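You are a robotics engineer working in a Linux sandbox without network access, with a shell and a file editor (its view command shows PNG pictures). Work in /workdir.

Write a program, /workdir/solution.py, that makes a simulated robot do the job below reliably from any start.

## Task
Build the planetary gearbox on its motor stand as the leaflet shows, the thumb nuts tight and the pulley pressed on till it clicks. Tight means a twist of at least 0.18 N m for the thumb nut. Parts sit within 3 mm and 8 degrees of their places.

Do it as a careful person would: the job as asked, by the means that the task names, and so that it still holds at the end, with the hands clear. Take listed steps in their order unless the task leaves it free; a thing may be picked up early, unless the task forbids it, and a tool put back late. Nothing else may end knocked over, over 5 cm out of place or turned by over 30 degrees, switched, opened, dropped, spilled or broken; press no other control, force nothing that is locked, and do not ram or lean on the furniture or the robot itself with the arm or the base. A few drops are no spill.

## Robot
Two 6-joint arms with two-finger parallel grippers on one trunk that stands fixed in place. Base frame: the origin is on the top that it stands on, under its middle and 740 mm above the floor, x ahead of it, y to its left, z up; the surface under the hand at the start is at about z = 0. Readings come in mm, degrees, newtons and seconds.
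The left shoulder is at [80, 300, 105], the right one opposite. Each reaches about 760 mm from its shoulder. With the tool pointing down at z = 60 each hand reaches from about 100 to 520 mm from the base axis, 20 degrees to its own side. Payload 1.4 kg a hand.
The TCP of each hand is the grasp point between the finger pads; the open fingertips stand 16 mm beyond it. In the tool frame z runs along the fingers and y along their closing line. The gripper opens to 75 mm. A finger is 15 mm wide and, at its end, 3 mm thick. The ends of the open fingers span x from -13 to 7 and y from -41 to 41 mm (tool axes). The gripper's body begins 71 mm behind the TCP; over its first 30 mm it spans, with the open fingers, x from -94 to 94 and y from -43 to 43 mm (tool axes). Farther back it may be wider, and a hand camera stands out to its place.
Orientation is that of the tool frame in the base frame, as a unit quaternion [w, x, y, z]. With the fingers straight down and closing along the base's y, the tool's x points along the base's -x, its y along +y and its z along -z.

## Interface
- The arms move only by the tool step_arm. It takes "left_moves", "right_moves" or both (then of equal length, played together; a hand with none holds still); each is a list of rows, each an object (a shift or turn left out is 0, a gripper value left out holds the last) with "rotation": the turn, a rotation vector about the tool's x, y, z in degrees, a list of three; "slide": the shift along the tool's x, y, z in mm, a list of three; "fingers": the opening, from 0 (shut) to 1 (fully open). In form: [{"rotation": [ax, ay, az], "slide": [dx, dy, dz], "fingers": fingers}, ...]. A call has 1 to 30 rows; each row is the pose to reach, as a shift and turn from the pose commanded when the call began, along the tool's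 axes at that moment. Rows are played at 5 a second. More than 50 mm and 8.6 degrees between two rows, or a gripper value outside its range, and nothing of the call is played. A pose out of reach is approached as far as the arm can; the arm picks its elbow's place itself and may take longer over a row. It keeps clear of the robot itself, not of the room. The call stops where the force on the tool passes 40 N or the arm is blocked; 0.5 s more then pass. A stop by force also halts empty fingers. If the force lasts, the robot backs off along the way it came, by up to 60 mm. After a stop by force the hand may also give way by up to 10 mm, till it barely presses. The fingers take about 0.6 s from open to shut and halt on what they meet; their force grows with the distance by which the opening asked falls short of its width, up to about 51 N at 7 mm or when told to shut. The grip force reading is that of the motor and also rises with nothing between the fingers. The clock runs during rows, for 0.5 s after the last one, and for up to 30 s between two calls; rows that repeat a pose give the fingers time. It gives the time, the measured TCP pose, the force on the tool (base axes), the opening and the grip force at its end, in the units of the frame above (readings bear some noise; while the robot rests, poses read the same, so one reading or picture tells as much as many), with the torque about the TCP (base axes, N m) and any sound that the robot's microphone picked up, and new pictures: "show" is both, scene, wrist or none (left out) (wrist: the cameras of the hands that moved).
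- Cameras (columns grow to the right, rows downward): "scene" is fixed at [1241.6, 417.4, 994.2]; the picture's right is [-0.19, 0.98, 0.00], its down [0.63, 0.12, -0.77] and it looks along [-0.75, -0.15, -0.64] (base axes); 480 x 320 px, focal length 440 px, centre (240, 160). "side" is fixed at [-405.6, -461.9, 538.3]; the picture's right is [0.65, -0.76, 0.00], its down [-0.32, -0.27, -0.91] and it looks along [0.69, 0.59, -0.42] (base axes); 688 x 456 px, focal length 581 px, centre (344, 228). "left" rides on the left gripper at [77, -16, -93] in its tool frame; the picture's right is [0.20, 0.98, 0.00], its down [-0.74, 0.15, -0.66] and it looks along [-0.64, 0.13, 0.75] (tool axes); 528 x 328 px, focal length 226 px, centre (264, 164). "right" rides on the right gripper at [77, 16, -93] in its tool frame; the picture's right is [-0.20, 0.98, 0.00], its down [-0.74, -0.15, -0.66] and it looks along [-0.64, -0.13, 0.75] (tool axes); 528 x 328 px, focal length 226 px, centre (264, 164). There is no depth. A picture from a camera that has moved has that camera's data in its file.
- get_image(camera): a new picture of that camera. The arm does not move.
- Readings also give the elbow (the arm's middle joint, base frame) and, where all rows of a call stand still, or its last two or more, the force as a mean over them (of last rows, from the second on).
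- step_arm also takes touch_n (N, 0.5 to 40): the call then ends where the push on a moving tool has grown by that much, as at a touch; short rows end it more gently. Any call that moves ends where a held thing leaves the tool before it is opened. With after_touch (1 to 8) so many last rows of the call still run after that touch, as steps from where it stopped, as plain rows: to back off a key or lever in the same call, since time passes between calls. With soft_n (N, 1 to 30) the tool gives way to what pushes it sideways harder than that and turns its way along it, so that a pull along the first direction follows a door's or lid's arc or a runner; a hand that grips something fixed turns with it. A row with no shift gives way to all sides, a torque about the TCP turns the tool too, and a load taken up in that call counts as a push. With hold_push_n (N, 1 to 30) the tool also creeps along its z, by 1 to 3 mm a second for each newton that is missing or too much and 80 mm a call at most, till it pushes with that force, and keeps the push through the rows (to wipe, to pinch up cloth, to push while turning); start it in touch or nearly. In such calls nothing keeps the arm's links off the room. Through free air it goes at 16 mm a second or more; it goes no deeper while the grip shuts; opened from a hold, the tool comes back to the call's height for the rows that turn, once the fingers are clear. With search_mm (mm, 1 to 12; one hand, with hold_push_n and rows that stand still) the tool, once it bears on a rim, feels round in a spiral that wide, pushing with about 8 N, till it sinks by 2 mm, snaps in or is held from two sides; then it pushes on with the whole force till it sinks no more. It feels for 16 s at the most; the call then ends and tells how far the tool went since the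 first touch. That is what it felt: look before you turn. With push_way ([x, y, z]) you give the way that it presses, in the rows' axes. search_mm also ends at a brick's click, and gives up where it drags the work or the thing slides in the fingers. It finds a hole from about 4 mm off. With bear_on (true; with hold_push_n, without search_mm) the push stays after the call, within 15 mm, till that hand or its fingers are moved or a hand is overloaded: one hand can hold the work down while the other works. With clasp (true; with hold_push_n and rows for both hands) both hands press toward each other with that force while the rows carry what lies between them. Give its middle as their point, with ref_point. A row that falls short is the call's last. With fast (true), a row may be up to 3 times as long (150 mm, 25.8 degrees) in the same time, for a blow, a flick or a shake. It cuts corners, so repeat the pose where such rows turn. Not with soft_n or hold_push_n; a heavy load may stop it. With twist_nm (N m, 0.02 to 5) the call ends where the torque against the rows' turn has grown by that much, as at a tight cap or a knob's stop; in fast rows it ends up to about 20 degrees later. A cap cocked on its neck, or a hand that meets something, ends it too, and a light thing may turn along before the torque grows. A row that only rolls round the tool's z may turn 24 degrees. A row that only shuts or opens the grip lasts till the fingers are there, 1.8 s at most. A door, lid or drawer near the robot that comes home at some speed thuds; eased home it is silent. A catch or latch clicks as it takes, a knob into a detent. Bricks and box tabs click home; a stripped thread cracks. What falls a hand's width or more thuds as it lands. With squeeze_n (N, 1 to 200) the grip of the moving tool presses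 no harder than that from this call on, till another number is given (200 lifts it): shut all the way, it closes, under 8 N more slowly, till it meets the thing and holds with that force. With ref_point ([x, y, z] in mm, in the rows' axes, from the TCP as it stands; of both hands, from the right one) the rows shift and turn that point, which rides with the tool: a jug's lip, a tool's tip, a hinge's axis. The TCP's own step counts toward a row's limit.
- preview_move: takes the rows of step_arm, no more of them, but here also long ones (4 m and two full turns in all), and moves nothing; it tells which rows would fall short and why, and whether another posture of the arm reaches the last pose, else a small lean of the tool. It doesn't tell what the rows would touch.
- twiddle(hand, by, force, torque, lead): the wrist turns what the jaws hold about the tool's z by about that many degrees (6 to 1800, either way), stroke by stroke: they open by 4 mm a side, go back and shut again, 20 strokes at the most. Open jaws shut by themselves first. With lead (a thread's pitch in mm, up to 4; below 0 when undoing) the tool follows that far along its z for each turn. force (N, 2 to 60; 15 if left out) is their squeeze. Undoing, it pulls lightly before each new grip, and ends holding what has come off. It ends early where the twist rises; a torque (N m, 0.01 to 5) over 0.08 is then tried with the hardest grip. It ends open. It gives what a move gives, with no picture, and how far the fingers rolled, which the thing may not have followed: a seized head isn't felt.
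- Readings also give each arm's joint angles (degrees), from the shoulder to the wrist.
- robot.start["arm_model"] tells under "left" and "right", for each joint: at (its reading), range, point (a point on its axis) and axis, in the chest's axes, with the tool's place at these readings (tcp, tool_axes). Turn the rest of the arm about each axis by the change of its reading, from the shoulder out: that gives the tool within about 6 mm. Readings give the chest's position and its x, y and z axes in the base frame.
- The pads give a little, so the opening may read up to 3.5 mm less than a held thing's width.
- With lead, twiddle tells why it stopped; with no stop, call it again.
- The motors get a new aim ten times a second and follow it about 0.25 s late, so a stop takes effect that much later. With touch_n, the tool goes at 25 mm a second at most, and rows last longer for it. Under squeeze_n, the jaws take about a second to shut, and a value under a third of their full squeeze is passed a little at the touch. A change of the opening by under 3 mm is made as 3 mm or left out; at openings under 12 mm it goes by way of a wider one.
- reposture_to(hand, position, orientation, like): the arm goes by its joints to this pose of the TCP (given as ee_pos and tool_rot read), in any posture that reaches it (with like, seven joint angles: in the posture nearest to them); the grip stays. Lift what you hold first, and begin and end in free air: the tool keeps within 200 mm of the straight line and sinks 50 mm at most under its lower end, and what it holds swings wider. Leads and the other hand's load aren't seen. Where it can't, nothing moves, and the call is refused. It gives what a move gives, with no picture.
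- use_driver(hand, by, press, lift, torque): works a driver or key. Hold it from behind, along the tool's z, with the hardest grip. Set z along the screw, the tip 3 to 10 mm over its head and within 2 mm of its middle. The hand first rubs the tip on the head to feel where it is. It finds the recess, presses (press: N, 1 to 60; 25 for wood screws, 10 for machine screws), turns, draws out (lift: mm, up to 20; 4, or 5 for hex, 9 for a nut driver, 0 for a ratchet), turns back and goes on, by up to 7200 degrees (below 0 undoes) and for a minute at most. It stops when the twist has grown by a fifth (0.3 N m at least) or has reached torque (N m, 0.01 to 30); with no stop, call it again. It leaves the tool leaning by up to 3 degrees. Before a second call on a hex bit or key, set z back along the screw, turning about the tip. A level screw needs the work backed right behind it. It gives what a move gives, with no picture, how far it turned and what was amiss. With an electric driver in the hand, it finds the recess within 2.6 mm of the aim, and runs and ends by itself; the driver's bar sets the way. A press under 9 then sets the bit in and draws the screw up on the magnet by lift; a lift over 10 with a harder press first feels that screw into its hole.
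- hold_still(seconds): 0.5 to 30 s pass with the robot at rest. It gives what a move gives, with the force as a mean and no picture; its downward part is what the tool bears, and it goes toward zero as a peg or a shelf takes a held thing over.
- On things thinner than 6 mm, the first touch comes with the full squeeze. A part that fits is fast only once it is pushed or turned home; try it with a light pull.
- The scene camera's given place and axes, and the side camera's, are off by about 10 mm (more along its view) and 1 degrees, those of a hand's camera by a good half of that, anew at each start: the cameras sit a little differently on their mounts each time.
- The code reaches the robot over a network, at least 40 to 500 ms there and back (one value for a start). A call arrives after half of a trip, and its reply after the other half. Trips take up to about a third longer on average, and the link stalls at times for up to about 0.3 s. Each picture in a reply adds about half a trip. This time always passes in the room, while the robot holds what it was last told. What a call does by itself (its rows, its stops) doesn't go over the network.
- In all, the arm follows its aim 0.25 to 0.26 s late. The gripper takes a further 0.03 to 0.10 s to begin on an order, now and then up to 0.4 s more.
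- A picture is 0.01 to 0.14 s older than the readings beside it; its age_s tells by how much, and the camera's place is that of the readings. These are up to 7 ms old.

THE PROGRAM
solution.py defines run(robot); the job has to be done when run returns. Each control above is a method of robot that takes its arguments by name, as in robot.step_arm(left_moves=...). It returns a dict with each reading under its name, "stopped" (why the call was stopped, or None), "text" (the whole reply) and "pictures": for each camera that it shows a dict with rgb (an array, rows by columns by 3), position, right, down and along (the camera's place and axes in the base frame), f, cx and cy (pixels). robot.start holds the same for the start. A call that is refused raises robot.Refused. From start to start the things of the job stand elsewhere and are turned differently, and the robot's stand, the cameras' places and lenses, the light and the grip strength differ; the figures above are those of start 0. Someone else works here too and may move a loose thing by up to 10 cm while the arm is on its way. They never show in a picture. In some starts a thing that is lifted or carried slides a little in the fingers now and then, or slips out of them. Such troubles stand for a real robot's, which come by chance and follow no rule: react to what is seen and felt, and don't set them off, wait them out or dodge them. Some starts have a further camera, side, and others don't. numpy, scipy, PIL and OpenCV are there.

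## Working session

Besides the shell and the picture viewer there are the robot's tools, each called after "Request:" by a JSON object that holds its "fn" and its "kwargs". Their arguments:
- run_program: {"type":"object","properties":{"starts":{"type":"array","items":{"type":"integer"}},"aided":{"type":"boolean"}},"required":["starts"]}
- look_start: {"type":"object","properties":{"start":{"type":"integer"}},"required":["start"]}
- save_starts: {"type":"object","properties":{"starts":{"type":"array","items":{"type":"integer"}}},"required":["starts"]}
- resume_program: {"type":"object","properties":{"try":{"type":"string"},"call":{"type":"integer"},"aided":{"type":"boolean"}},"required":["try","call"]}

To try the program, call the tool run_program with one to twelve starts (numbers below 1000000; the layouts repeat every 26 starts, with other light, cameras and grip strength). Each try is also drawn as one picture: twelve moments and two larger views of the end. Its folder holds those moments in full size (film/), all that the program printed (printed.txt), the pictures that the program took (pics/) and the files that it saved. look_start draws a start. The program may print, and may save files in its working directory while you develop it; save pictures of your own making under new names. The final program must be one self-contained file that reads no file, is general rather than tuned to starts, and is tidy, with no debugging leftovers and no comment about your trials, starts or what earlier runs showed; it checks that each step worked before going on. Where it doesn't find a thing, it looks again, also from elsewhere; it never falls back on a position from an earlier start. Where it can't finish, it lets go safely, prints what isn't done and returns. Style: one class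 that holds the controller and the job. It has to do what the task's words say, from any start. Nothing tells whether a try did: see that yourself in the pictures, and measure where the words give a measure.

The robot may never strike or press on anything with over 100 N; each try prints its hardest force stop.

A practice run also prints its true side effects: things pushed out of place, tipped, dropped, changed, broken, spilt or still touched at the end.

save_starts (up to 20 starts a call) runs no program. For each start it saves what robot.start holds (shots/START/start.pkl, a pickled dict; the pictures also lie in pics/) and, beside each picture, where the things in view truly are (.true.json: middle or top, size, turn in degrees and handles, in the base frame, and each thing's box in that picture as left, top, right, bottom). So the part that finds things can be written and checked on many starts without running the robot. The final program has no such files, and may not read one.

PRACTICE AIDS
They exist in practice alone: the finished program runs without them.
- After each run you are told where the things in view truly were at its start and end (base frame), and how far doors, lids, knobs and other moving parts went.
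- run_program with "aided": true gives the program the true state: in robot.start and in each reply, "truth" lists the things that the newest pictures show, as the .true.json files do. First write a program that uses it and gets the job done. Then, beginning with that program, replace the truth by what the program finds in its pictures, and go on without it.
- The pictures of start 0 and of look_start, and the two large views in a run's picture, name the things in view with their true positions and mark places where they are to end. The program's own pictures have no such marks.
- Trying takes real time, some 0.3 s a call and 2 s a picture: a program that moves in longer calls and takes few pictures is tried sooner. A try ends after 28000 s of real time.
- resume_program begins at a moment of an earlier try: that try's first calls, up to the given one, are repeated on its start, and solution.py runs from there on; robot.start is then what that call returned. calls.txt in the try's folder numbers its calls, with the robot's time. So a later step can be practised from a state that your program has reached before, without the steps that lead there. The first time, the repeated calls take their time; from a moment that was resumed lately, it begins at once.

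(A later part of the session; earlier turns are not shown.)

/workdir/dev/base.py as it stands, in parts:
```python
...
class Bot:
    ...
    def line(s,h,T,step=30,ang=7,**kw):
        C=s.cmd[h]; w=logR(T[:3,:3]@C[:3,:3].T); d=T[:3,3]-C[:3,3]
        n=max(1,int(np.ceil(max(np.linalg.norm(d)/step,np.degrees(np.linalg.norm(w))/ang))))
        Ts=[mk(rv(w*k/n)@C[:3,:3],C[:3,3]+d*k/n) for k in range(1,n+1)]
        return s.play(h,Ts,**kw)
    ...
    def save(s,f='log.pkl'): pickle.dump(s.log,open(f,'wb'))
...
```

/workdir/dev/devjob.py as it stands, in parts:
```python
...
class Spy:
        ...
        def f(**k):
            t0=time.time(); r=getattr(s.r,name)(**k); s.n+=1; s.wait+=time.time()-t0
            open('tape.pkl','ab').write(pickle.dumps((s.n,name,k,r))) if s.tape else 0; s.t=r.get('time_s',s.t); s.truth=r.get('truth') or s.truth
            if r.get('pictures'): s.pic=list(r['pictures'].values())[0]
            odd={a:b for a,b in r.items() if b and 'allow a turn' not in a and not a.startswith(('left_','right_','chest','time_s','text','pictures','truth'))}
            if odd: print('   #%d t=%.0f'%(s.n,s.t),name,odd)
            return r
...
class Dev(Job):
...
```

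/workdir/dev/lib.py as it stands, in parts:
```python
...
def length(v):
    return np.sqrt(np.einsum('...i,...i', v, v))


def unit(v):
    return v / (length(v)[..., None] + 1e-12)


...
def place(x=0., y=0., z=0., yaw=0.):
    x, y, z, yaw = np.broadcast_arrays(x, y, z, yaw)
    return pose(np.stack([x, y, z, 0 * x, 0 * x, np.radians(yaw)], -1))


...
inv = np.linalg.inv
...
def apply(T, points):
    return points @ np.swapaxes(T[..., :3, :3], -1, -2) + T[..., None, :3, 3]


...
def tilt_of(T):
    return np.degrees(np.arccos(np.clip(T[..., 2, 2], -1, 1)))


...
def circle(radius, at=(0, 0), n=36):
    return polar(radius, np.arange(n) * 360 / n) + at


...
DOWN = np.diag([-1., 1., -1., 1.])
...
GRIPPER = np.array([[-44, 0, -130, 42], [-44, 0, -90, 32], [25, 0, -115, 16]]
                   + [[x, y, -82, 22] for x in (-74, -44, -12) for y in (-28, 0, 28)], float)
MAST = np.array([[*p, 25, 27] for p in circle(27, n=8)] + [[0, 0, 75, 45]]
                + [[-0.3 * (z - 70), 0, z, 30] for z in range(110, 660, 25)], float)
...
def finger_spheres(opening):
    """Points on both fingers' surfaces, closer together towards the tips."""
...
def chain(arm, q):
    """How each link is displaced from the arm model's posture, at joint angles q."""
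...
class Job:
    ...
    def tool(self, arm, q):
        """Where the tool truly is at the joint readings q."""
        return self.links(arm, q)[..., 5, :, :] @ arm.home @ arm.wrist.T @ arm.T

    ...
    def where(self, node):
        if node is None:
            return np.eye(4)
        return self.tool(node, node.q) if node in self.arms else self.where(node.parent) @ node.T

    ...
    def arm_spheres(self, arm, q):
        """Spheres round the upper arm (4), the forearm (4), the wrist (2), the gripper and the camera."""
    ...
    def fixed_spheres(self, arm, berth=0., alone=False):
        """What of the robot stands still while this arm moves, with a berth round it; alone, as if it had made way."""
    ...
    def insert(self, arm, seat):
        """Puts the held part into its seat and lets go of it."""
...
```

Request:
{"fn": "run_program", "kwargs": {"starts": [0,1,2,5]}}

```text
start 0: the program ran to its end; ended at 274 s after 1488 calls; force stops 0; side effects: none; picture: runs/033_start0/film.png
truly, at the start (base frame, mm): gearbox motor stand middle [256.0, 202.0, 61.0], turned 69.0 degrees; planet carrier middle [101.0, 621.0, 12.0], turned 119.0 degrees; sun gear middle [295.0, -263.0, 7.0], turned 133.0 degrees; planet gear middle [190.0, -99.0, 7.0], turned -130.0 degrees; planet gear middle [288.0, 81.0, 7.0], turned -3.0 degrees; planet gear middle [339.0, -35.0, 7.0], turned -12.0 degrees; ring gear middle [330.0, 415.0, 12.0], turned -86.0 degrees; geared carrier plate middle [30.0, 448.0, 12.0], turned 177.0 degrees; planet carrier middle [327.0, 621.0, 12.0], turned -120.0 degrees; planet gear middle [312.0, -169.0, 7.0], turned 52.0 degrees; planet gear middle [190.0, 72.0, 7.0], turned -56.0 degrees; planet gear middle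 [428.0, -135.0, 7.0], turned 46.0 degrees; ring gear middle [192.0, 378.0, 12.0], turned -88.0 degrees; output plate middle [176.0, 501.0, 18.0], turned -160.0 degrees; gearbox cover middle [430.0, 125.0, 7.0], turned -17.0 degrees; ball bearing middle [422.0, 7.0, 5.0], turned -82.0 degrees
truly, at the end (base frame, mm): gearbox motor stand middle [256.0, 202.0, 61.0], turned 69.0 degrees; planet carrier middle [101.0, 621.0, 12.0], turned 119.0 degrees; sun gear middle [295.0, -263.0, 7.0], turned 133.0 degrees; planet gear middle [190.0, -99.0, 7.0], turned -130.0 degrees; planet gear middle [288.0, 81.0, 7.0], turned -3.0 degrees; planet gear middle [339.0, -35.0, 7.0], turned -12.0 degrees; ring gear middle [330.0, 415.0, 12.0], turned -86.0 degrees; geared carrier plate middle [30.0, 448.0, 12.0], turned 177.0 degrees; planet carrier middle [327.0, 621.0, 12.0], turned -120.0 degrees; planet gear middle [312.0, -169.0, 7.0], turned 52.0 degrees; planet gear middle [190.0, 72.0, 7.0], turned -56.0 degrees; planet gear middle [428.0, -135.0, 7.0], turned 46.0 degrees; ring gear middle [192.0, 378.0, 12.0], turned -88.0 degrees; output plate middle [176.0, 501.0, 18.0], turned -160.0 degrees; gearbox cover middle [430.0, 125.0, 7.0], turned -17.0 degrees; ball bearing middle [422.0, 7.0, 5.0], turned -82.0 degrees
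17, 18, 19, 20, 21, 22, 23, 24, 25, 26, 27, 28 (row 15: the arm would meet the robot's body; short by 8.0 mm and 0.0 degrees; no clear posture reaches the last pose from here)
every row is in reach
left hand would fall short: row 21, 22, 23, 24, 25, 26, 27, 28, 29 (row 21: the arm would meet the robot's body; short by 11.0 mm and 0.0 degrees; no clear posture reaches the last pose from here)
opening 47 467
left hand would fall short: row 29 (row 29: the arm would meet the robot's body; short by 11.0 mm and 0.0 degrees; no clear posture reaches the last pose from here)
left hand would fall short: row 5, 6, 7, 8, 23, 24, 25, 26, 27, 28, 29 (row 5: the arm would meet the robot's body; short by 59.0 mm and 4.0 degrees; no clear posture reaches the last pose from here)
left hand would fall short: row 24, 25, 26, 27, 28, 29 (row 24: the arm would meet the robot's body; short by 7.0 mm and 0.0 degrees; no clear posture reaches the last pose from here)
left hand would fall short: row 3, 4, 5, 6, 7, 8, 9, 10, 11, 12 (row 3: the arm would meet the robot's body; short by 76.0 mm and 33.0 degrees; another posture of the arm reaches the last pose)
left hand would fall short: row 21, 22, 23, 24, 25, 26, 27, 28, 29 (row 21: the arm would meet the robot's body; short by 12.0 mm and 0.0 degrees; no clear posture reaches the last pose from here)
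opening 14 517
left hand would fall short: row 5, 6, 25, 26 (row 5: the arm would meet the robot's body; short by 19.0 mm and 9.0 degrees; no clear posture reaches the last pose from here)
left hand would fall short: row 3, 4, 5, 6, 7, 8, 9, 10, 11, 12, 13, 14, 15, 16, 17, 18, 19, 20, 21, 22, 23, 24, 25, 26, 27, 28, 29 (row 3: the arm would meet the robot's body; short by 106.0 mm and 6.0 degrees; no clear posture reaches the last pose from here)
left hand would fall short: row 22, 23, 24, 25, 26, 27, 28, 29 (row 22: the arm would meet the robot's body; short by 9.0 mm and 0.0 degrees; no clear posture reaches the last pose from here)
left hand would fall short: row 2, 3, 4, 5, 6, 7, 8, 9, 10, 11, 12, 13, 14, 15, 16, 17, 18, 19, 20, 21, 22, 23 (row 2: the arm would meet the robot's body; short by 22.0 mm and 6.0 degrees; another posture of the arm reaches the last pose)
left hand would fall short: row 16, 17, 18, 19, 20, 21, 22, 23, 24, 25, 26, 27, 28, 29 (row 16: the arm would meet the robot's body; short by 8.0 mm and 0.0 degrees; no clear posture reaches the last pose from here)
opening 75 497
== probe call 7 t=186 real 7 cpu 25

start 1: the program ran to its end; ended at 222 s after 1595 calls; force stops 0; side effects: none; picture: runs/033_start1/film.png
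truly, at the start (base frame, mm): gearbox motor stand middle [331.0, 153.0, 61.0], turned 114.0 degrees; planet carrier middle [253.0, 536.0, 12.0], turned 26.0 degrees; sun gear middle [206.0, 160.0, 7.0], turned 91.0 degrees; planet gear middle [135.0, -35.0, 7.0], turned -115.0 degrees; planet gear middle [149.0, -220.0, 7.0], turned -5.0 degrees; planet gear middle [449.0, -128.0, 7.0], turned 22.0 degrees; ring gear middle [473.0, 332.0, 12.0], turned -104.0 degrees; geared carrier plate middle [418.0, 656.0, 12.0], turned -168.0 degrees; planet carrier middle [386.0, 472.0, 12.0], turned 170.0 degrees; planet gear middle [325.0, 299.0, 7.0], turned -119.0 degrees; planet gear middle [121.0, 42.0, 7.0], turned -85.0 degrees; planet gear middle [494.0, -19.0, 7.0], turned -109.0 degrees; ring gear middle [257.0, 397.0, 12.0], turned -179.0 degrees; output plate middle [244.0, 664.0, 18.0], turned 148.0 degrees; gearbox cover middle [385.0, -25.0, 7.0], turned -87.0 degrees; ball bearing middle [49.0, -90.0, 5.0], turned -70.0 degrees
truly, at the end (base frame, mm): gearbox motor stand middle [331.0, 153.0, 61.0], turned 114.0 degrees; planet carrier middle [253.0, 536.0, 12.0], turned 26.0 degrees; sun gear middle [206.0, 160.0, 7.0], turned 91.0 degrees; planet gear middle [135.0, -35.0, 7.0], turned -115.0 degrees; planet gear middle [149.0, -220.0, 7.0], turned -5.0 degrees; planet gear middle [449.0, -128.0, 7.0], turned 22.0 degrees; ring gear middle [473.0, 332.0, 12.0], turned -104.0 degrees; geared carrier plate middle [418.0, 656.0, 12.0], turned -168.0 degrees; planet carrier middle [386.0, 472.0, 12.0], turned 170.0 degrees; planet gear middle [325.0, 299.0, 7.0], turned -119.0 degrees; planet gear middle [121.0, 42.0, 7.0], turned -85.0 degrees; planet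 gear middle [494.0, -19.0, 7.0], turned -109.0 degrees; ring gear middle [257.0, 397.0, 12.0], turned -179.0 degrees; output plate middle [244.0, 664.0, 18.0], turned 148.0 degrees; gearbox cover middle [385.0, -25.0, 7.0], turned -87.0 degrees; ball bearing middle [49.0, -90.0, 5.0], turned -70.0 degrees
25, 26, 27, 28, 29 (row 21: the arm would meet the robot's body; short by 5.0 mm and 0.0 degrees; no clear posture reaches the last pose from here)
right hand would fall short: row 5, 6, 7, 8, 9, 10, 11, 12, 13, 14, 15, 16, 17, 18, 19, 22, 23, 24, 25, 26, 27, 28, 29 (row 5: the arm would meet the robot's body; short by 73.0 mm and 19.0 degrees; no clear posture reaches the last pose from here)
right hand would fall short: row 21, 22, 23, 24, 25, 26, 27, 28, 29 (row 21: the arm would meet the robot's body; short by 7.0 mm and 0.0 degrees; no clear posture reaches the last pose from here)
right hand would fall short: row 24, 25, 26, 27, 28, 29 (row 24: the arm would meet the robot's body; short by 5.0 mm and 0.0 degrees; no clear posture reaches the last pose from here)
opening 47 510
every row is in reach
right hand would fall short: row 3, 4, 5, 6, 7, 8, 9, 10, 11, 12, 13, 14, 15, 16, 17, 18, 19, 20, 21, 22, 23, 24, 25, 26, 27, 28, 29 (row 3: the arm would meet the robot's body; short by 66.0 mm and 12.0 degrees; no clear posture reaches the last pose from here)
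right hand would fall short: row 5, 6, 7, 8, 9, 10, 11, 12, 13, 14, 15, 16, 17, 18, 19, 20, 21, 22, 23 (row 5: joint 6 at its end (1 is at the shoulder); short by 30.0 mm and 165.0 degrees; no clear posture reaches the last pose from here)
right hand would fall short: row 24, 25, 26, 27, 28, 29 (row 24: the arm would meet the robot's body; short by 5.0 mm and 0.0 degrees; no clear posture reaches the last pose from here)
right hand would fall short: row 4, 15, 16, 17, 18, 19, 20, 21, 22, 23, 24, 25, 26, 27, 28, 29 (row 4: joint 4, 6 at its end (1 is at the shoulder); short by 45.0 mm and 192.0 degrees; no clear posture reaches the last pose from here)
opening 14 542
every row is in reach
right hand would fall short: row 25, 26, 27, 28 (row 25: the arm would meet the robot's body; short by 10.0 mm and 0.0 degrees; no clear posture reaches the last pose from here)
every row is in reach
right hand would fall short: row 5, 6, 7, 8, 9, 10, 11, 12, 13, 14, 15, 16, 17, 18, 19, 20, 21, 22, 23, 24, 25, 26, 27, 28, 29 (row 5: joint 6 at its end (1 is at the shoulder); short by 29.0 mm and 140.0 degrees; no clear posture reaches the last pose from here)
right hand would fall short: row 17, 18, 19, 20, 21, 22, 23, 24, 25, 26, 27, 28 (row 17: the arm would meet the robot's body; short by 6.0 mm and 0.0 degrees; no clear posture reaches the last pose from here)
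opening 75 536
== probe call 7 t=152 real 7 cpu 26

start 2: the program ran to its end; ended at 207 s after 1659 calls; force stops 0; side effects: none; picture: runs/033_start2/film.png
truly, at the start (base frame, mm): gearbox motor stand middle [379.0, 89.0, 61.0], turned 87.0 degrees; planet carrier middle [192.0, 438.0, 12.0], turned 76.0 degrees; sun gear middle [584.0, -141.0, 7.0], turned 101.0 degrees; planet gear middle [169.0, 296.0, 7.0], turned -22.0 degrees; planet gear middle [315.0, -96.0, 7.0], turned 72.0 degrees; planet gear middle [185.0, -106.0, 7.0], turned 16.0 degrees; ring gear middle [448.0, 252.0, 12.0], turned -19.0 degrees; geared carrier plate middle [465.0, 469.0, 12.0], turned -38.0 degrees; planet carrier middle [297.0, 508.0, 12.0], turned -111.0 degrees; planet gear middle [424.0, -109.0, 7.0], turned 44.0 degrees; planet gear middle [249.0, -54.0, 7.0], turned 164.0 degrees; planet gear middle [303.0, -216.0, 7.0], turned -168.0 degrees; ring gear middle [274.0, 246.0, 12.0], turned -95.0 degrees; output plate middle [311.0, 398.0, 18.0], turned 171.0 degrees; gearbox cover middle [467.0, -325.0, 7.0], turned -89.0 degrees; ball bearing middle [261.0, 84.0, 5.0], turned 169.0 degrees
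truly, at the end (base frame, mm): gearbox motor stand middle [379.0, 89.0, 61.0], turned 87.0 degrees; planet carrier middle [192.0, 438.0, 12.0], turned 76.0 degrees; sun gear middle [584.0, -141.0, 7.0], turned 101.0 degrees; planet gear middle [169.0, 296.0, 7.0], turned -22.0 degrees; planet gear middle [315.0, -96.0, 7.0], turned 72.0 degrees; planet gear middle [185.0, -106.0, 7.0], turned 16.0 degrees; ring gear middle [448.0, 252.0, 12.0], turned -19.0 degrees; geared carrier plate middle [465.0, 469.0, 12.0], turned -38.0 degrees; planet carrier middle [297.0, 508.0, 12.0], turned -111.0 degrees; planet gear middle [424.0, -109.0, 7.0], turned 44.0 degrees; planet gear middle [249.0, -54.0, 7.0], turned 164.0 degrees; planet gear middle [303.0, -216.0, 7.0], turned -168.0 degrees; ring gear middle [274.0, 246.0, 12.0], turned -95.0 degrees; output plate middle [311.0, 398.0, 18.0], turned 171.0 degrees; gearbox cover middle [467.0, -325.0, 7.0], turned -89.0 degrees; ball bearing middle [261.0, 84.0, 5.0], turned 169.0 degrees
 degrees; no clear posture reaches the last pose from here)
left hand would fall short: row 15, 16, 17, 18, 19, 20, 21, 22, 23, 24, 25, 26, 27, 28, 29 (row 15: the arm would meet the robot's body; short by 9.0 mm and 0.0 degrees; no clear posture reaches the last pose from here)
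left hand would fall short: row 22, 23, 24, 25, 26, 27, 28, 29 (row 22: the arm would meet the robot's body; short by 3.0 mm and 0.0 degrees; no clear posture reaches the last pose from here)
every row is in reach
opening 47 533
left hand would fall short: row 4, 5, 6, 7, 8, 9, 10, 11, 12, 13, 14, 15, 16, 17, 18, 19, 20, 21, 22, 23, 24, 25, 26, 27 (row 4: the arm would meet the robot's body; short by 45.0 mm and 9.0 degrees; no clear posture reaches the last pose from here)
left hand would fall short: row 25 (row 25: the arm would meet the robot's body; short by 8.0 mm and 0.0 degrees; no clear posture reaches the last pose from here)
left hand would fall short: row 22, 23, 24, 25, 26, 27, 28, 29 (row 22: the arm would meet the robot's body; short by 5.0 mm and 0.0 degrees; no clear posture reaches the last pose from here)
left hand would fall short: row 19, 20, 21, 22, 23, 24, 25 (row 19: the arm would meet the robot's body; short by 11.0 mm and 0.0 degrees; no clear posture reaches the last pose from here)
every row is in reach
opening 14 582
left hand would fall short: row 14, 15, 16, 17, 18, 19, 20, 21, 22, 23, 24, 25 (row 14: the arm would meet the robot's body; short by 5.0 mm and 0.0 degrees; no clear posture reaches the last pose from here; it does with the tool turned by [19.0, -19.0, -13.0] degrees about the base axes)
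left hand would fall short: row 24, 25, 26, 27, 28, 29 (row 24: the arm would meet the robot's body; short by 10.0 mm and 0.0 degrees; no clear posture reaches the last pose from here; it does with the tool turned by [21.0, 21.0, -5.0] degrees about the base axes)
left hand would fall short: row 26, 27, 28 (row 26: the arm would meet the robot's body; short by 10.0 mm and 0.0 degrees; no clear posture reaches the last pose from here)
left hand would fall short: row 18, 19, 20, 21, 22 (row 18: the arm would meet the robot's body; short by 4.0 mm and 0.0 degrees; no clear posture reaches the last pose from here)
left hand would fall short: row 20, 21, 22, 23, 24, 25, 26, 27, 28, 29 (row 20: the arm would meet the robot's body; short by 6.0 mm and 0.0 degrees; no clear posture reaches the last pose from here)
opening 75 537
== probe call 7 t=144 real 7 cpu 28

start 5: the program ran to its end; ended at 522 s after 958 calls; force stops 0; side effects: none; picture: runs/033_start5/film.png
truly, at the start (base frame, mm): gearbox motor stand middle [350.0, 149.0, 61.0], turned -93.0 degrees; planet carrier middle [299.0, 470.0, 12.0], turned 81.0 degrees; sun gear middle [310.0, -295.0, 7.0], turned -133.0 degrees; planet gear middle [335.0, -21.0, 7.0], turned 60.0 degrees; planet gear middle [380.0, -363.0, 7.0], turned 124.0 degrees; planet gear middle [396.0, -259.0, 7.0], turned -7.0 degrees; ring gear middle [457.0, 352.0, 12.0], turned 0.0 degrees; geared carrier plate middle [276.0, 608.0, 12.0], turned 104.0 degrees; planet carrier middle [181.0, 455.0, 12.0], turned -175.0 degrees; planet gear middle [128.0, 61.0, 7.0], turned 90.0 degrees; planet gear middle [229.0, 54.0, 7.0], turned -43.0 degrees; planet gear middle [184.0, -134.0, 7.0], turned -27.0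 degrees; ring gear middle [283.0, 291.0, 12.0], turned -90.0 degrees; output plate middle [87.0, 151.0, 18.0], turned 82.0 degrees; gearbox cover middle [524.0, -13.0, 7.0], turned 123.0 degrees; ball bearing middle [512.0, -334.0, 5.0], turned 37.0 degrees
truly, at the end (base frame, mm): gearbox motor stand middle [350.0, 149.0, 61.0], turned -93.0 degrees; planet carrier middle [299.0, 470.0, 12.0], turned 81.0 degrees; sun gear middle [310.0, -295.0, 7.0], turned -133.0 degrees; planet gear middle [335.0, -21.0, 7.0], turned 60.0 degrees; planet gear middle [380.0, -363.0, 7.0], turned 124.0 degrees; planet gear middle [396.0, -259.0, 7.0], turned -7.0 degrees; ring gear middle [457.0, 352.0, 12.0], turned 0.0 degrees; geared carrier plate middle [276.0, 608.0, 12.0], turned 104.0 degrees; planet carrier middle [181.0, 455.0, 12.0], turned -175.0 degrees; planet gear middle [128.0, 61.0, 7.0], turned 90.0 degrees; planet gear middle [229.0, 54.0, 7.0], turned -43.0 degrees; planet gear middle [184.0, -134.0, 7.0], turned -27.0 degrees; ring gear middle [283.0, 291.0, 12.0], turned -90.0 degrees; output plate middle [87.0, 151.0, 18.0], turned 82.0 degrees; gearbox cover middle [524.0, -13.0, 7.0], turned 123.0 degrees; ball bearing middle [512.0, -334.0, 5.0], turned 37.0 degrees
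by 18.0 mm and 1.0 degrees; no clear posture reaches the last pose from here)
right hand would fall short: row 22, 23, 24, 25, 26, 27, 28, 29 (row 22: the arm would meet the robot's body; short by 8.0 mm and 0.0 degrees; no clear posture reaches the last pose from here)
every row is in reach
opening 47 311
right hand would fall short: row 4, 5, 6, 7, 8, 9, 10, 11, 12, 13, 14, 15, 16, 17, 18, 19, 20, 21, 22, 23, 24, 25, 26, 27, 28, 29 (row 4: the arm would meet the robot's body; short by 32.0 mm and 4.0 degrees; no clear posture reaches the last pose from here)
right hand would fall short: row 5, 12, 13, 14, 15, 16, 17, 18, 19, 20, 21, 22, 23, 24, 25, 26, 27, 28, 29 (row 5: joint 4, 6 at its end (1 is at the shoulder); short by 34.0 mm and 192.0 degrees; no clear posture reaches the last pose from here)
right hand would fall short: row 20, 21, 22, 23, 24, 25, 26, 27, 28, 29 (row 20: the arm would meet the robot's body; short by 8.0 mm and 0.0 degrees; no clear posture reaches the last pose from here)
right hand would fall short: row 23, 24, 25, 26, 27, 28, 29 (row 23: the arm would meet the robot's body; short by 8.0 mm and 0.0 degrees; no clear posture reaches the last pose from here)
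right hand would fall short: row 24, 25, 26, 27, 28, 29 (row 24: the arm would meet the robot's body; short by 7.0 mm and 0.0 degrees; no clear posture reaches the last pose from here)
opening 14 326
right hand would fall short: row 19, 20, 21, 22, 23, 24, 25, 26, 27, 28, 29 (row 19: the arm would meet the robot's body; short by 11.0 mm and 0.0 degrees; no clear posture reaches the last pose from here)
right hand would fall short: row 2, 3, 4, 5, 6, 7, 8, 9, 10, 11, 12, 13, 14, 15, 16, 17, 18, 19, 20, 21, 22, 23, 24, 25, 26, 27, 28, 29 (row 2: the arm would meet the robot's body; short by 12.0 mm and 3.0 degrees; no clear posture reaches the last pose from here)
right hand would fall short: row 2, 3, 4, 5, 6, 7, 8, 9, 10, 11, 12, 13, 14, 15, 16, 17, 18, 19, 20, 21, 22, 23, 24, 25, 26, 27, 28, 29 (row 2: the arm would meet the robot's body; short by 7.0 mm and 2.0 degrees; no clear posture reaches the last pose from here)
right hand would fall short: row 15, 16, 17, 18, 19, 20, 21, 22, 23, 24, 25, 26 (row 15: the arm would meet the robot's body; short by 5.0 mm and 0.0 degrees; no clear posture reaches the last pose from here; it does with the tool turned by [9.0, 10.0, -7.0] degrees about the base axes)
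every row is in reach
opening 75 314
== probe call 7 t=354 real 8 cpu 17
```

```bash
cd /workdir && cat > dev/body.py <<'E'
import sys; sys.path.insert(0,'/workdir/dev')
from devjob import *
import re
class R: 
    start={}; Refused=Exception
def load(run,st,tag): return Dev(R(),'/workdir/runs/%03d_start%d/ck_%s.pkl'%(run,st,tag))
def data(st,run=33):
    j=load(run,st,'probe'); arm=j.arms[st%2]; P=pickle.load(open('/workdir/runs/%03d_start%d/probe.pkl'%(run,st),'rb'))
    free,pairs=[],[]
    for op,path,text,oq in P:
        m=re.search(r'fall short: row ([\d, ]+) \(row (\d+): ([^;]*);',text)
        n=int(m.group(2))-1 if m else len(path)
        free+=[(op,*q) for q in path[4:n]]
        if m and 'body' in m.group(3) and 'joint' not in m.group(3) and n>5: pairs.append((op,*path[n-1],*path[n]))
    return j,arm,np.array(free),np.array(pairs)
if __name__=='__main__':
  for st in 0,1:
    j,arm,free,pairs=data(st); print(len(free),len(pairs))
    def dist(q,op):
        c,r=j.arm_spheres(arm,q); f=finger_spheres(round(op))[::3]; c=np.concatenate([c,apply(j.tool(arm,q),f[:,:3])],1); r=np.r_[r,f[:,3]]
        fx=j.fixed_spheres(arm); d=length(c[:,5:,None]-fx[:,:3])-r[5:,None]-fx[:,3]
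        d2=length(c[:,10:,None]-c[:,None,:4])-r[10:,None]-32
        return np.c_[d[:,:,:3].min((1,2)),d[:,:,3:3+len(MAST)].min((1,2)),d[:,:,3+len(MAST):].min((1,2)),d2.min((1,2))]
    for op in 14,47,75:
        p=pairs[pairs[:,0]==op]; D=dist((p[:,1:7]+p[:,7:])/2,op)
        for k,name in enumerate(('own','mast','other','upper')):
            i=D.argmin(1)==k
            if i.any(): print(op,name,i.sum(),np.percentile(D[i,k],[0,5,25,50,75,95,100]).round())
E
python3 dev/body.py
```

```text
16778 832
14 own 220 [-12.  -3.   6.  12.  19.  53.  77.]
14 mast 61 [-23. -19. -13.  -7.  -3.   4.  12.]
14 upper 15 [-7. -3.  0.  6. 12. 20. 29.]
47 own 187 [-11.  -0.   9.  15.  23.  47.  63.]
47 mast 55 [-31. -23. -14.  -8.  -3.   3.   7.]
47 upper 11 [-9. -8. -2. -1.  2. 37. 47.]
75 own 207 [-9.  0. 10. 17. 33. 61. 74.]
75 mast 60 [-23. -14. -10.  -3.   3.  13.  49.]
75 other 1 [38. 38. 38. 38. 38. 38. 38.]
75 upper 15 [-12.  -9.  -2.   2.   5.  13.  19.]
18183 944
14 own 223 [-8. -2.  6. 12. 19. 44. 75.]
14 mast 72 [-23. -16. -12.  -7.  -1.   7.  13.]
14 upper 15 [-5. -5. -2. -1.  3.  8. 13.]
47 own 219 [-12.  -0.   9.  16.  27.  53.  69.]
47 mast 66 [-18. -14. -10.  -5.   2.  11.  60.]
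47 upper 18 [-2. -2. -1.  0. 11. 14. 15.]
75 own 237 [-9.  1. 10. 17. 29. 58. 67.]
75 mast 80 [-20. -14.  -9.  -5.   2.  15.  59.]
75 upper 14 [-5. -5. -0.  4.  6. 14. 16.]
```

```bash
cd /workdir && cat > /tmp/b.py <<'E'
import sys; sys.path.insert(0,'/workdir/dev')
from body import *
import matplotlib
E
python3 /tmp/b.py; cat > /tmp/b.py <<'E'
import sys; sys.path.insert(0,'/workdir/dev')
from body import *
rows=[]
for st in 0,2,1,5:
    j,arm,free,pairs=data(st)
    q=(pairs[:,1:7]+pairs[:,7:])/2; T=j.tool(arm,q)
    for t,p,qq in zip(T,pairs,q):
        a=apply(inv(t),np.array([[*arm.foot[:2,3],t[2,3]+60]]))[0]; m=apply(inv(t),np.array([[0,0,t[2,3]+60]]))[0]
        s=1 if st%2==0 else -1
        rows.append((p[0],tilt_of(t@DOWN),t[2,3],a[0],s*a[1],m[0],s*m[1],qq[0]))
A=np.array(rows); np.save('/tmp/A.npy',A)
im=np.full((1000,1500,3),255,np.uint8)
for k,(zlo,zhi) in enumerate(((0,20),(25,55),(75,125))):
  for r,cols in enumerate(((3,4),(5,6))):
    ox,oy=250+500*k,250+500*r
    for rad in 50,100,150,200: cv2.circle(im,(ox,oy),int(rad*1.1),(220,220,220))
    for f in finger_spheres(47)[::3]: cv2.circle(im,(int(ox+1.1*f[0]),int(oy+1.1*f[1])),1,(150,150,150))
    for f in GRIPPER: cv2.circle(im,(int(ox+1.1*f[0]),int(oy+1.1*f[1])),int(1.1*f[3]),(150,150,150))
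    for a in A[(A[:,1]<1)&(A[:,2]>zlo)&(A[:,2]<zhi)]:
        x,y=a[cols[0]],a[cols[1]]
        if np.hypot(x,y)<220 and (np.hypot(*a[3:5])<np.hypot(*a[5:7])+40)==(r==0): cv2.circle(im,(int(ox+1.1*x),int(oy+1.1*y)),3,{14:(255,0,0),47:(0,160,0),75:(0,0,255)}[int(a[0])],-1)
    cv2.putText(im,'%s z %d-%d'%(('own','mast')[r],zlo,zhi),(ox-240,oy-225),0,0.7,(0,0,0),2)
cv2.imwrite('/workdir/view/body.png',im)
E
python3 /tmp/b.py
```

```text
Traceback (most recent call last):
  File "/tmp/b.py", line 3, in <module>
    import matplotlib
ModuleNotFoundError: No module named 'matplotlib'
```

View /workdir/view/body.png

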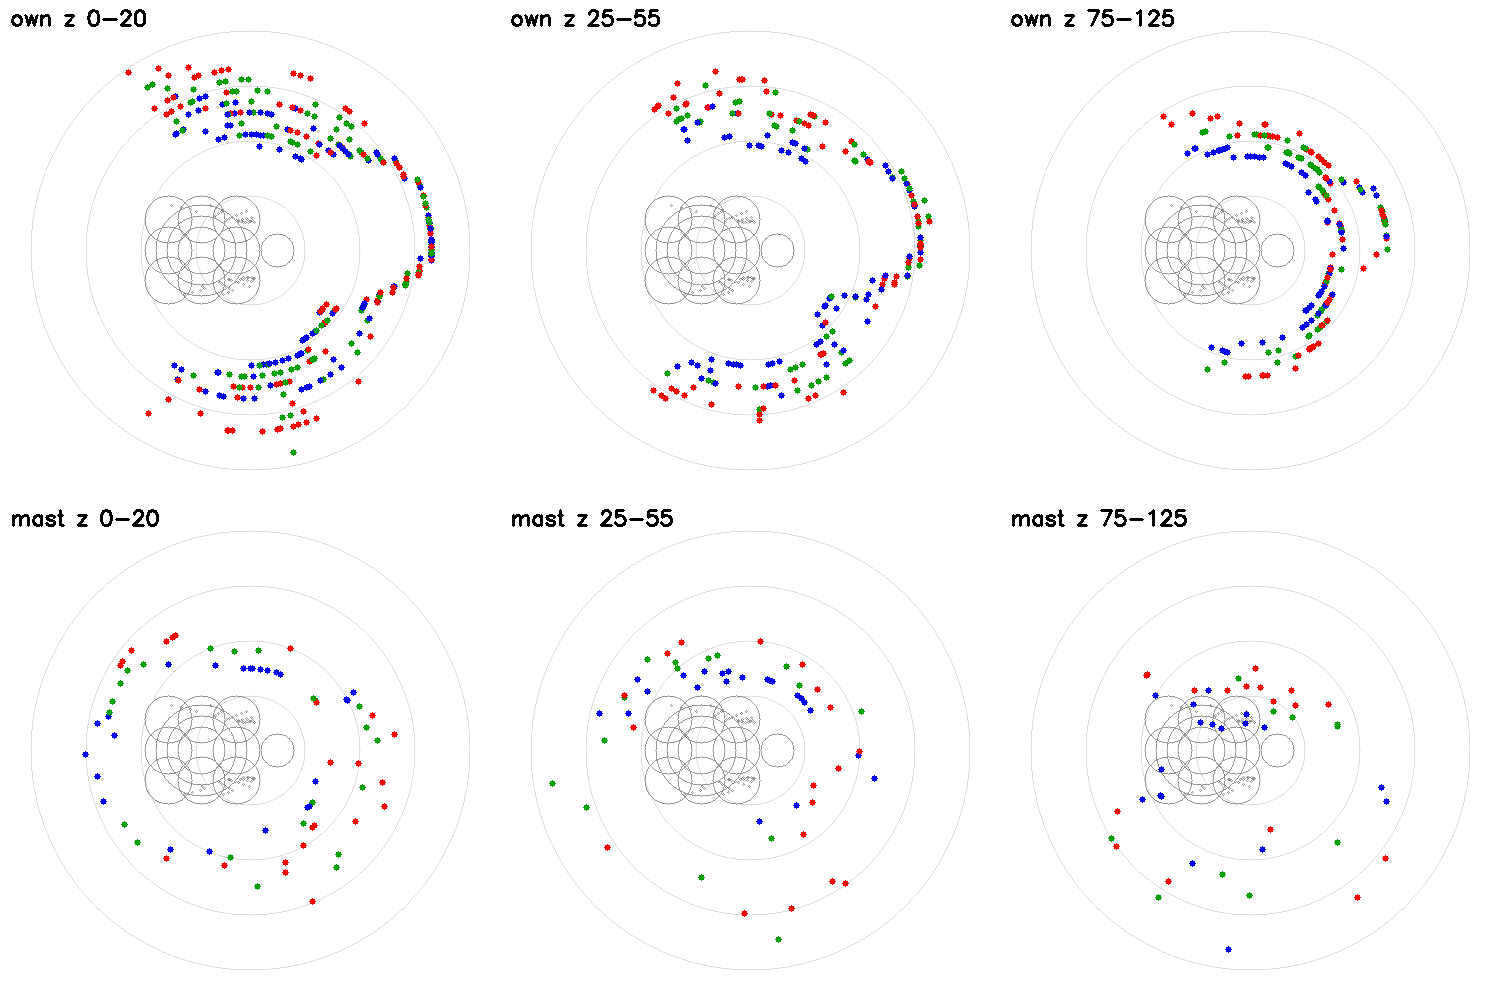

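```bash
cd /workdir && cat > /tmp/b.py <<'E'
import sys; sys.path.insert(0,'/workdir/dev')
from body import *
im=np.full((1000,1500,3),255,np.uint8)
for st in 0,2,1,5:
    j,arm,free,pairs=data(st); s=1 if st%2==0 else -1
    for op in 14,47,75:
        f=finger_spheres(op); q=free[free[:,0]==op,1:]; P=apply(j.tool(arm,q),f[::2,:3]).reshape(-1,3); rr=np.tile(f[::2,3],len(q))
        P=P[rr<4]
        for k,(lo,hi) in enumerate(((-10,15),(15,35),(35,60))):
            Q=P[(P[:,2]>lo)&(P[:,2]<hi)]
            for r,c in enumerate((arm.foot[:2,3],np.zeros(2))):
                D=(Q[:,:2]-c)*1.5; D=D[np.abs(D).max(1)<245]
                if r==0: D=D*(1,s)
                im[(250+500*r-D[:,1]).astype(int),(250+500*k+D[:,0]).astype(int)]=(0,0,0) if s>0 else (200,0,0)
for k in range(3):
  for r in range(2):
    for v in range(-150,151,50):
        cv2.line(im,(250+500*k+int(v*1.5),500*r),(250+500*k+int(v*1.5),500*r+499),(0,0,255)); cv2.line(im,(500*k,250+500*r+int(v*1.5)),(500*k+499,250+500*r+int(v*1.5)),(0,0,255))
cv2.imwrite('/workdir/view/body.png',im)
E
python3 /tmp/b.py
```

```text
(no output)
```

View /workdir/view/body.png

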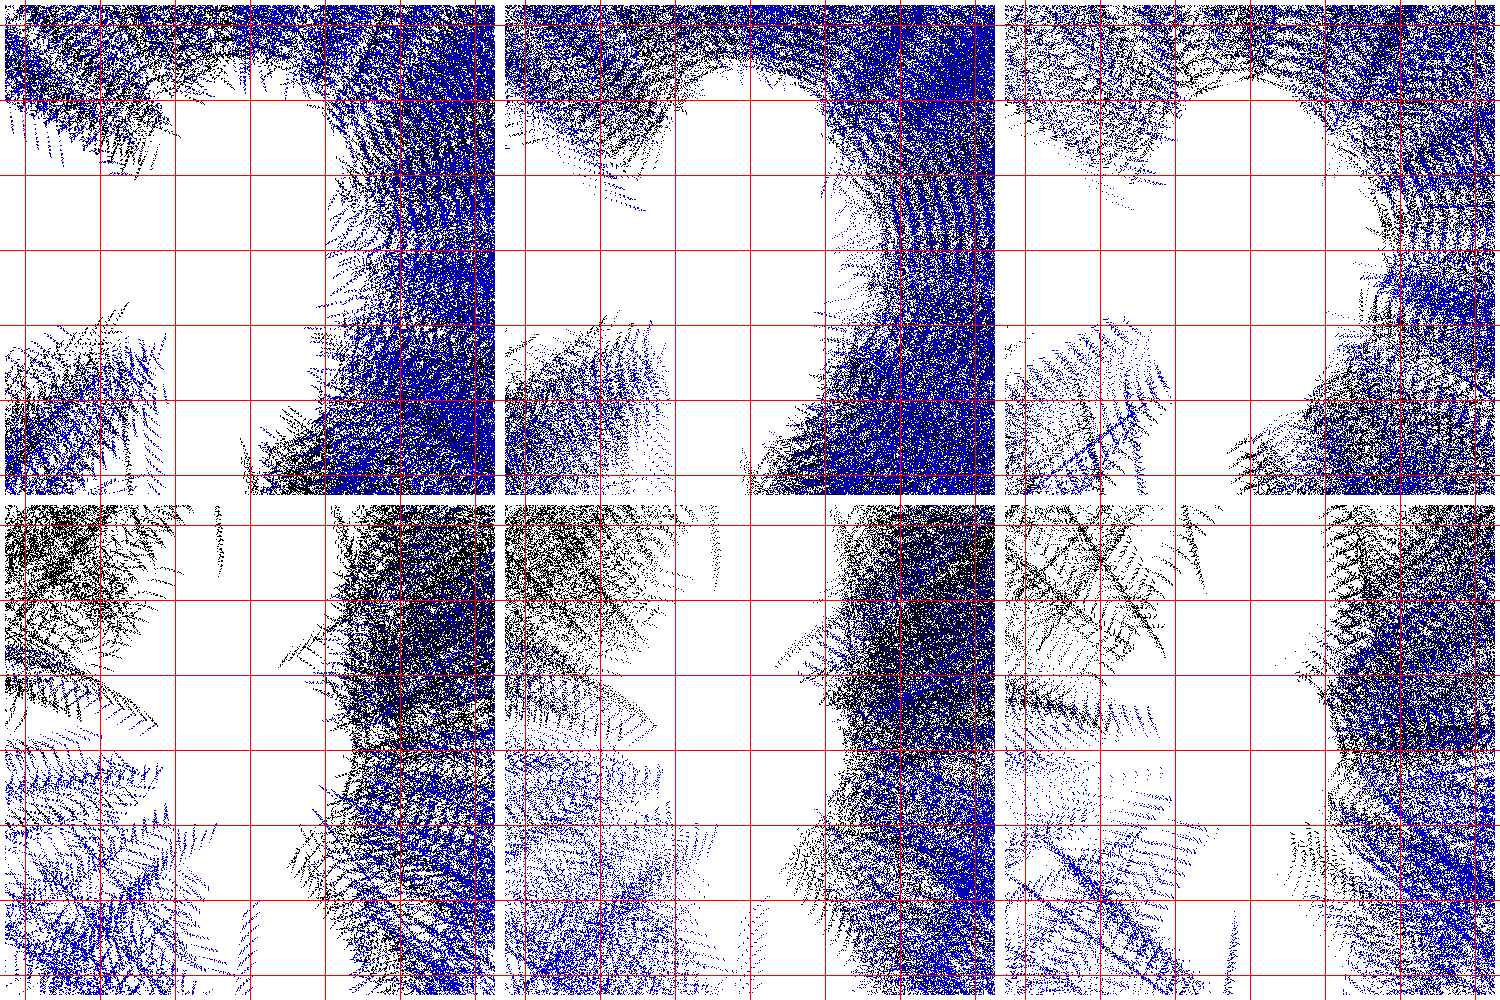

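```bash
cd /workdir && cat > dev/bodyfit.py <<'E'
import sys; sys.path.insert(0,'/workdir/dev')
from body import *
F,Y,OP,SG=[],[],[],[]
rng=np.random.default_rng(0)
for st in 0,2,1,5:
    j,arm,free,pairs=data(st); s=1 if st%2==0 else -1
    # canonical link frames: origin at the joint, axes as at q=0
    free=free[rng.random(len(free))<0.25]
    for rows,lab in (free,2),(pairs[:,:7],1),(pairs[:,[0,7,8,9,10,11,12]],-1):
        q=rows[:,1:]; L=chain(arm,q); T=L[:,5]@arm.home; L0=chain(arm,np.array([0,0,90,0,90,0.])); 
        def frame(k,p): return L[:,k]@inv(L0[k])@place(*apply(L0[k],p[None])[0])
        fr=np.stack([T,np.broadcast_to(arm.foot,T.shape),frame(0,np.r_[arm.pivots[0,:2],0]),frame(1,arm.pivots[1]),np.broadcast_to(np.eye(4),T.shape),frame(3,arm.pivots[3]),frame(2,arm.pivots[2])],1)
        F.append(fr); Y.append(np.full(len(q),lab)); OP.append(rows[:,0]); SG.append(np.full(len(q),s))
    print(st,arm.foot[:3,3],apply(L0[1],arm.pivots[2][None])-apply(L0[1],arm.pivots[1][None]),apply(L0[3],arm.pivots[4][None])-apply(L0[3],arm.pivots[3][None]),apply(L0[2],arm.pivots[3][None])-apply(L0[2],arm.pivots[2][None]))
F,Y,OP,SG=map(np.concatenate,(F,Y,OP,SG))
# moving spheres: kind 0 plain, 1 mirrored with the arm's side, 2 finger pair, 3 pair
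M=np.array([[-44,0,-140,40],[-44,0,-100,40],[-44,25,-82,30],[77,-16,-93,25],[40,-8,-110,15],[-3,4,8,10],[-15,8,-20,15],[-35,12,-48,22],[-44,0,-180,40],[70,-16,-120,15]],float); K=[0,0,3,1,1,2,2,2,0,1]
C=np.array([[0,-75,30,0,75,30,40],[0,0,30,0,0,70,45],[20,-30,105,20,30,105,45],[0,0,0,0,0,264,40],[0,0,10,0,0,40,50],[0,0,70,-170,0,640,15]],float); B=[1,1,2,3,4,4]
ex=[(m,sg) for m in range(len(M)) for sg in ((1,-1) if K[m]>=2 else (1,))]; em=np.array([e[0] for e in ex]); es=np.array([e[1] for e in ex]); ek=np.array(K)[em]
REL=np.stack([inv(F[:,b])@F[:,0] for b in B],1)
def model(i,grad=False):
    sy=np.where(ek==1,SG[i,None],es); c=np.broadcast_to(M[em,:3],(len(i),len(em),3)).copy(); c[...,1]=(c[...,1]+(ek==2)*OP[i,None]/2)*sy
    x=apply(REL[i],c[:,None]); a,b=C[:,None,:3],C[:,None,3:6]; t=np.clip(((x-a)*(b-a)).sum(-1)/((b-a)**2).sum(-1),0,1); v=x-a-t[...,None]*(b-a)
    d=length(v)-C[:,None,6]-M[em,3]
    if not grad: return d
    return d,unit(v),t,sy
mM,vM,mC,vC=0*M,0*M,0*C,0*C
bd=np.nonzero(Y!=2)[0]; fr=np.nonzero(Y==2)[0]
for it in range(3000):
    i=np.r_[rng.choice(bd,500),rng.choice(fr,200)]; d,n,t,sy=model(i,True); tau=4*(1-it/3000)+0.7
    w=np.exp(-(d-d.min((1,2),keepdims=True))/tau); w/=w.sum((1,2),keepdims=True); f=d.min((1,2)); y=np.sign(Y[i])
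    g=-y/(1+np.exp(np.clip(y*f/1.5,-30,30)))*np.where(y<0,1.5,1); w=w*g[:,None,None]
    gC=np.c_[-(w[...,None]*n*(1-t[...,None])).sum((0,2)),-(w[...,None]*n*t[...,None]).sum((0,2)),-w.sum((0,2))]
    nl=np.einsum('nkab,nkma->nkmb',REL[i][...,:3,:3],n); gm=(w[...,None]*nl).sum(1); gm[...,1]*=sy
    gM=np.zeros_like(M); np.add.at(gM,em,np.c_[gm.sum(0),-w.sum((0,1))]); gM[np.array(K)==0,1]=0
    for P,G,m,v in (M,gM,mM,vM),(C,gC,mC,vC):
        m+=0.1*(G-m); v+=0.01*(G*G-v); P-=0.6*(1-it/3100)*m/(np.sqrt(v/(1-0.99**(it+1)))+0.05)
d=model(np.arange(len(Y))); f=d.min((1,2))
print('blocked',np.percentile(f[Y<0],[1,50,90,95,99,99.8,100]),'\nfree at boundary',np.percentile(f[Y==1],[0,1,5,10,50]),'\nfree',np.percentile(f[Y==2],[0,0.1,1,5]))
print(M.round()); print(C.round()); k=d[Y<0].reshape((Y<0).sum(),-1).argmin(1); H=np.zeros((len(C),len(M)),int); np.add.at(H,(k//len(em),em[k%len(em)]),1); print(H)
for i in np.nonzero((Y<0)&(f>5))[0][:25]: k=d[i].argmin(); print('%.0f'%f[i],k//len(em),em[k%len(em)],OP[i],SG[i],F[i,0,:3,3].round(),tilt_of(F[i,0]@DOWN).round())
E
OMP_NUM_THREADS=1 python3 dev/bodyfit.py
```

```text
0 [ 60.  300.1   0. ] [[  0.     0.02 264.08]] [[73.95 -0.01 39.49]] [[244.95  -0.    59.92]]
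2 [ 60. 300.   0.] [[  0.01  -0.03 264.  ]] [[74.01 -0.02 39.45]] [[245.03   0.02  60.03]]
1 [  60. -300.    0.] [[ -0.03  -0.03 264.05]] [[74.02 -0.04 39.5 ]] [[245.01   0.06  60.  ]]
5 [  60.  -300.1    0. ] [[ -0.03   0.02 264.05]] [[73.95 -0.05 39.53]] [[245.    -0.03  59.98]]
blocked [-15.05  -4.29   0.41   2.07  13.58  35.47  82.2 ] 
free at boundary [-46.14  -7.85  -3.57  -1.95   3.18] 
free [-28.19  -7.5   -1.1    5.25]
[[ -49.    0. -191.   46.]
 [ -26.    0.  -79.   49.]
 [ -82.   27.  -74.   24.]
 [  88.  -32. -102.    7.]
 [   9.  -41.  -66.    1.]
 [  -5.   -1.  -12.   21.]
 [  -2.   15.  -56.   19.]
 [ -61.   -2.  -60.   38.]
 [ -21.    0. -305.   31.]
 [  87.  -17. -111.   19.]]
[[  -0.  -69.   37.   -1.   68.   36.   39.]
 [  -1.   -1.  100.    0.   -1.   94.   54.]
 [ -17.   -9.  130.   22.   -0.   98.   39.]
 [   4.   -0.    7.  -27.   -0.  246.   37.]
 [  -1.   -1.   29.   -5.   -1.   33.   48.]
 [  10.    1.   77. -219.   -2.  591.   16.]]
[[  0  27  11  30   3 295 264 153   0 130]
 [  0   0   0  56   1   2  30   1   0  75]
 [  0 184  11  27  14  54 197  88   0 120]
 [  0  34   0 133   5 118 135  29   0 332]
 [  0   1   6   8   2 131  55  59   0   9]
 [ 66   9  70  22   1  48  23  87  50  45]]
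7 5 5 47.0 1 [-38.  49. 200.] 45.0
5 5 6 47.0 1 [ 27.  36. 160.] 38.0
8 4 5 47.0 1 [78. -5. 50.] 45.0
21 5 2 47.0 1 [-66. 138. 160.] 0.0
5 5 0 14.0 1 [-55.  67.  50.] 10.0
19 4 7 14.0 1 [-120.    8.   10.] 20.0
5 0 7 75.0 1 [-82. 441.  12.] 15.0
5 4 5 75.0 1 [66. 25. 50.] 15.0
6 4 5 75.0 1 [-103.   42.   30.] 15.0
10 4 7 75.0 1 [127.  85.  50.] 15.0
12 4 5 75.0 1 [-107.   53.   30.] 15.0
6 4 7 75.0 1 [167.  30.  12.] 15.0
82 4 7 75.0 1 [ 102. -156.   10.] 45.0
19 5 6 47.0 1 [ 48.  62. 120.] 38.0
8 5 8 47.0 1 [-169.   17.   50.] 0.0
30 0 5 47.0 1 [ 69. 155.  80.] 15.0
34 5 6 47.0 1 [-103.  102.  160.] 30.0
20 4 6 47.0 1 [-117.   70.   30.] 45.0
26 5 0 47.0 1 [-169.   23.   50.] 10.0
9 4 7 47.0 1 [-104.  124.   12.] 15.0
17 5 8 14.0 1 [-117.   71.   10.] 15.0
28 5 1 14.0 1 [-101.   92.  160.] 45.0
14 5 8 14.0 1 [-160.   58.   80.] 15.0
17 5 8 14.0 1 [-104.   60.   10.] 15.0
7 2 1 14.0 1 [166. 270.  30.] 10.0
```

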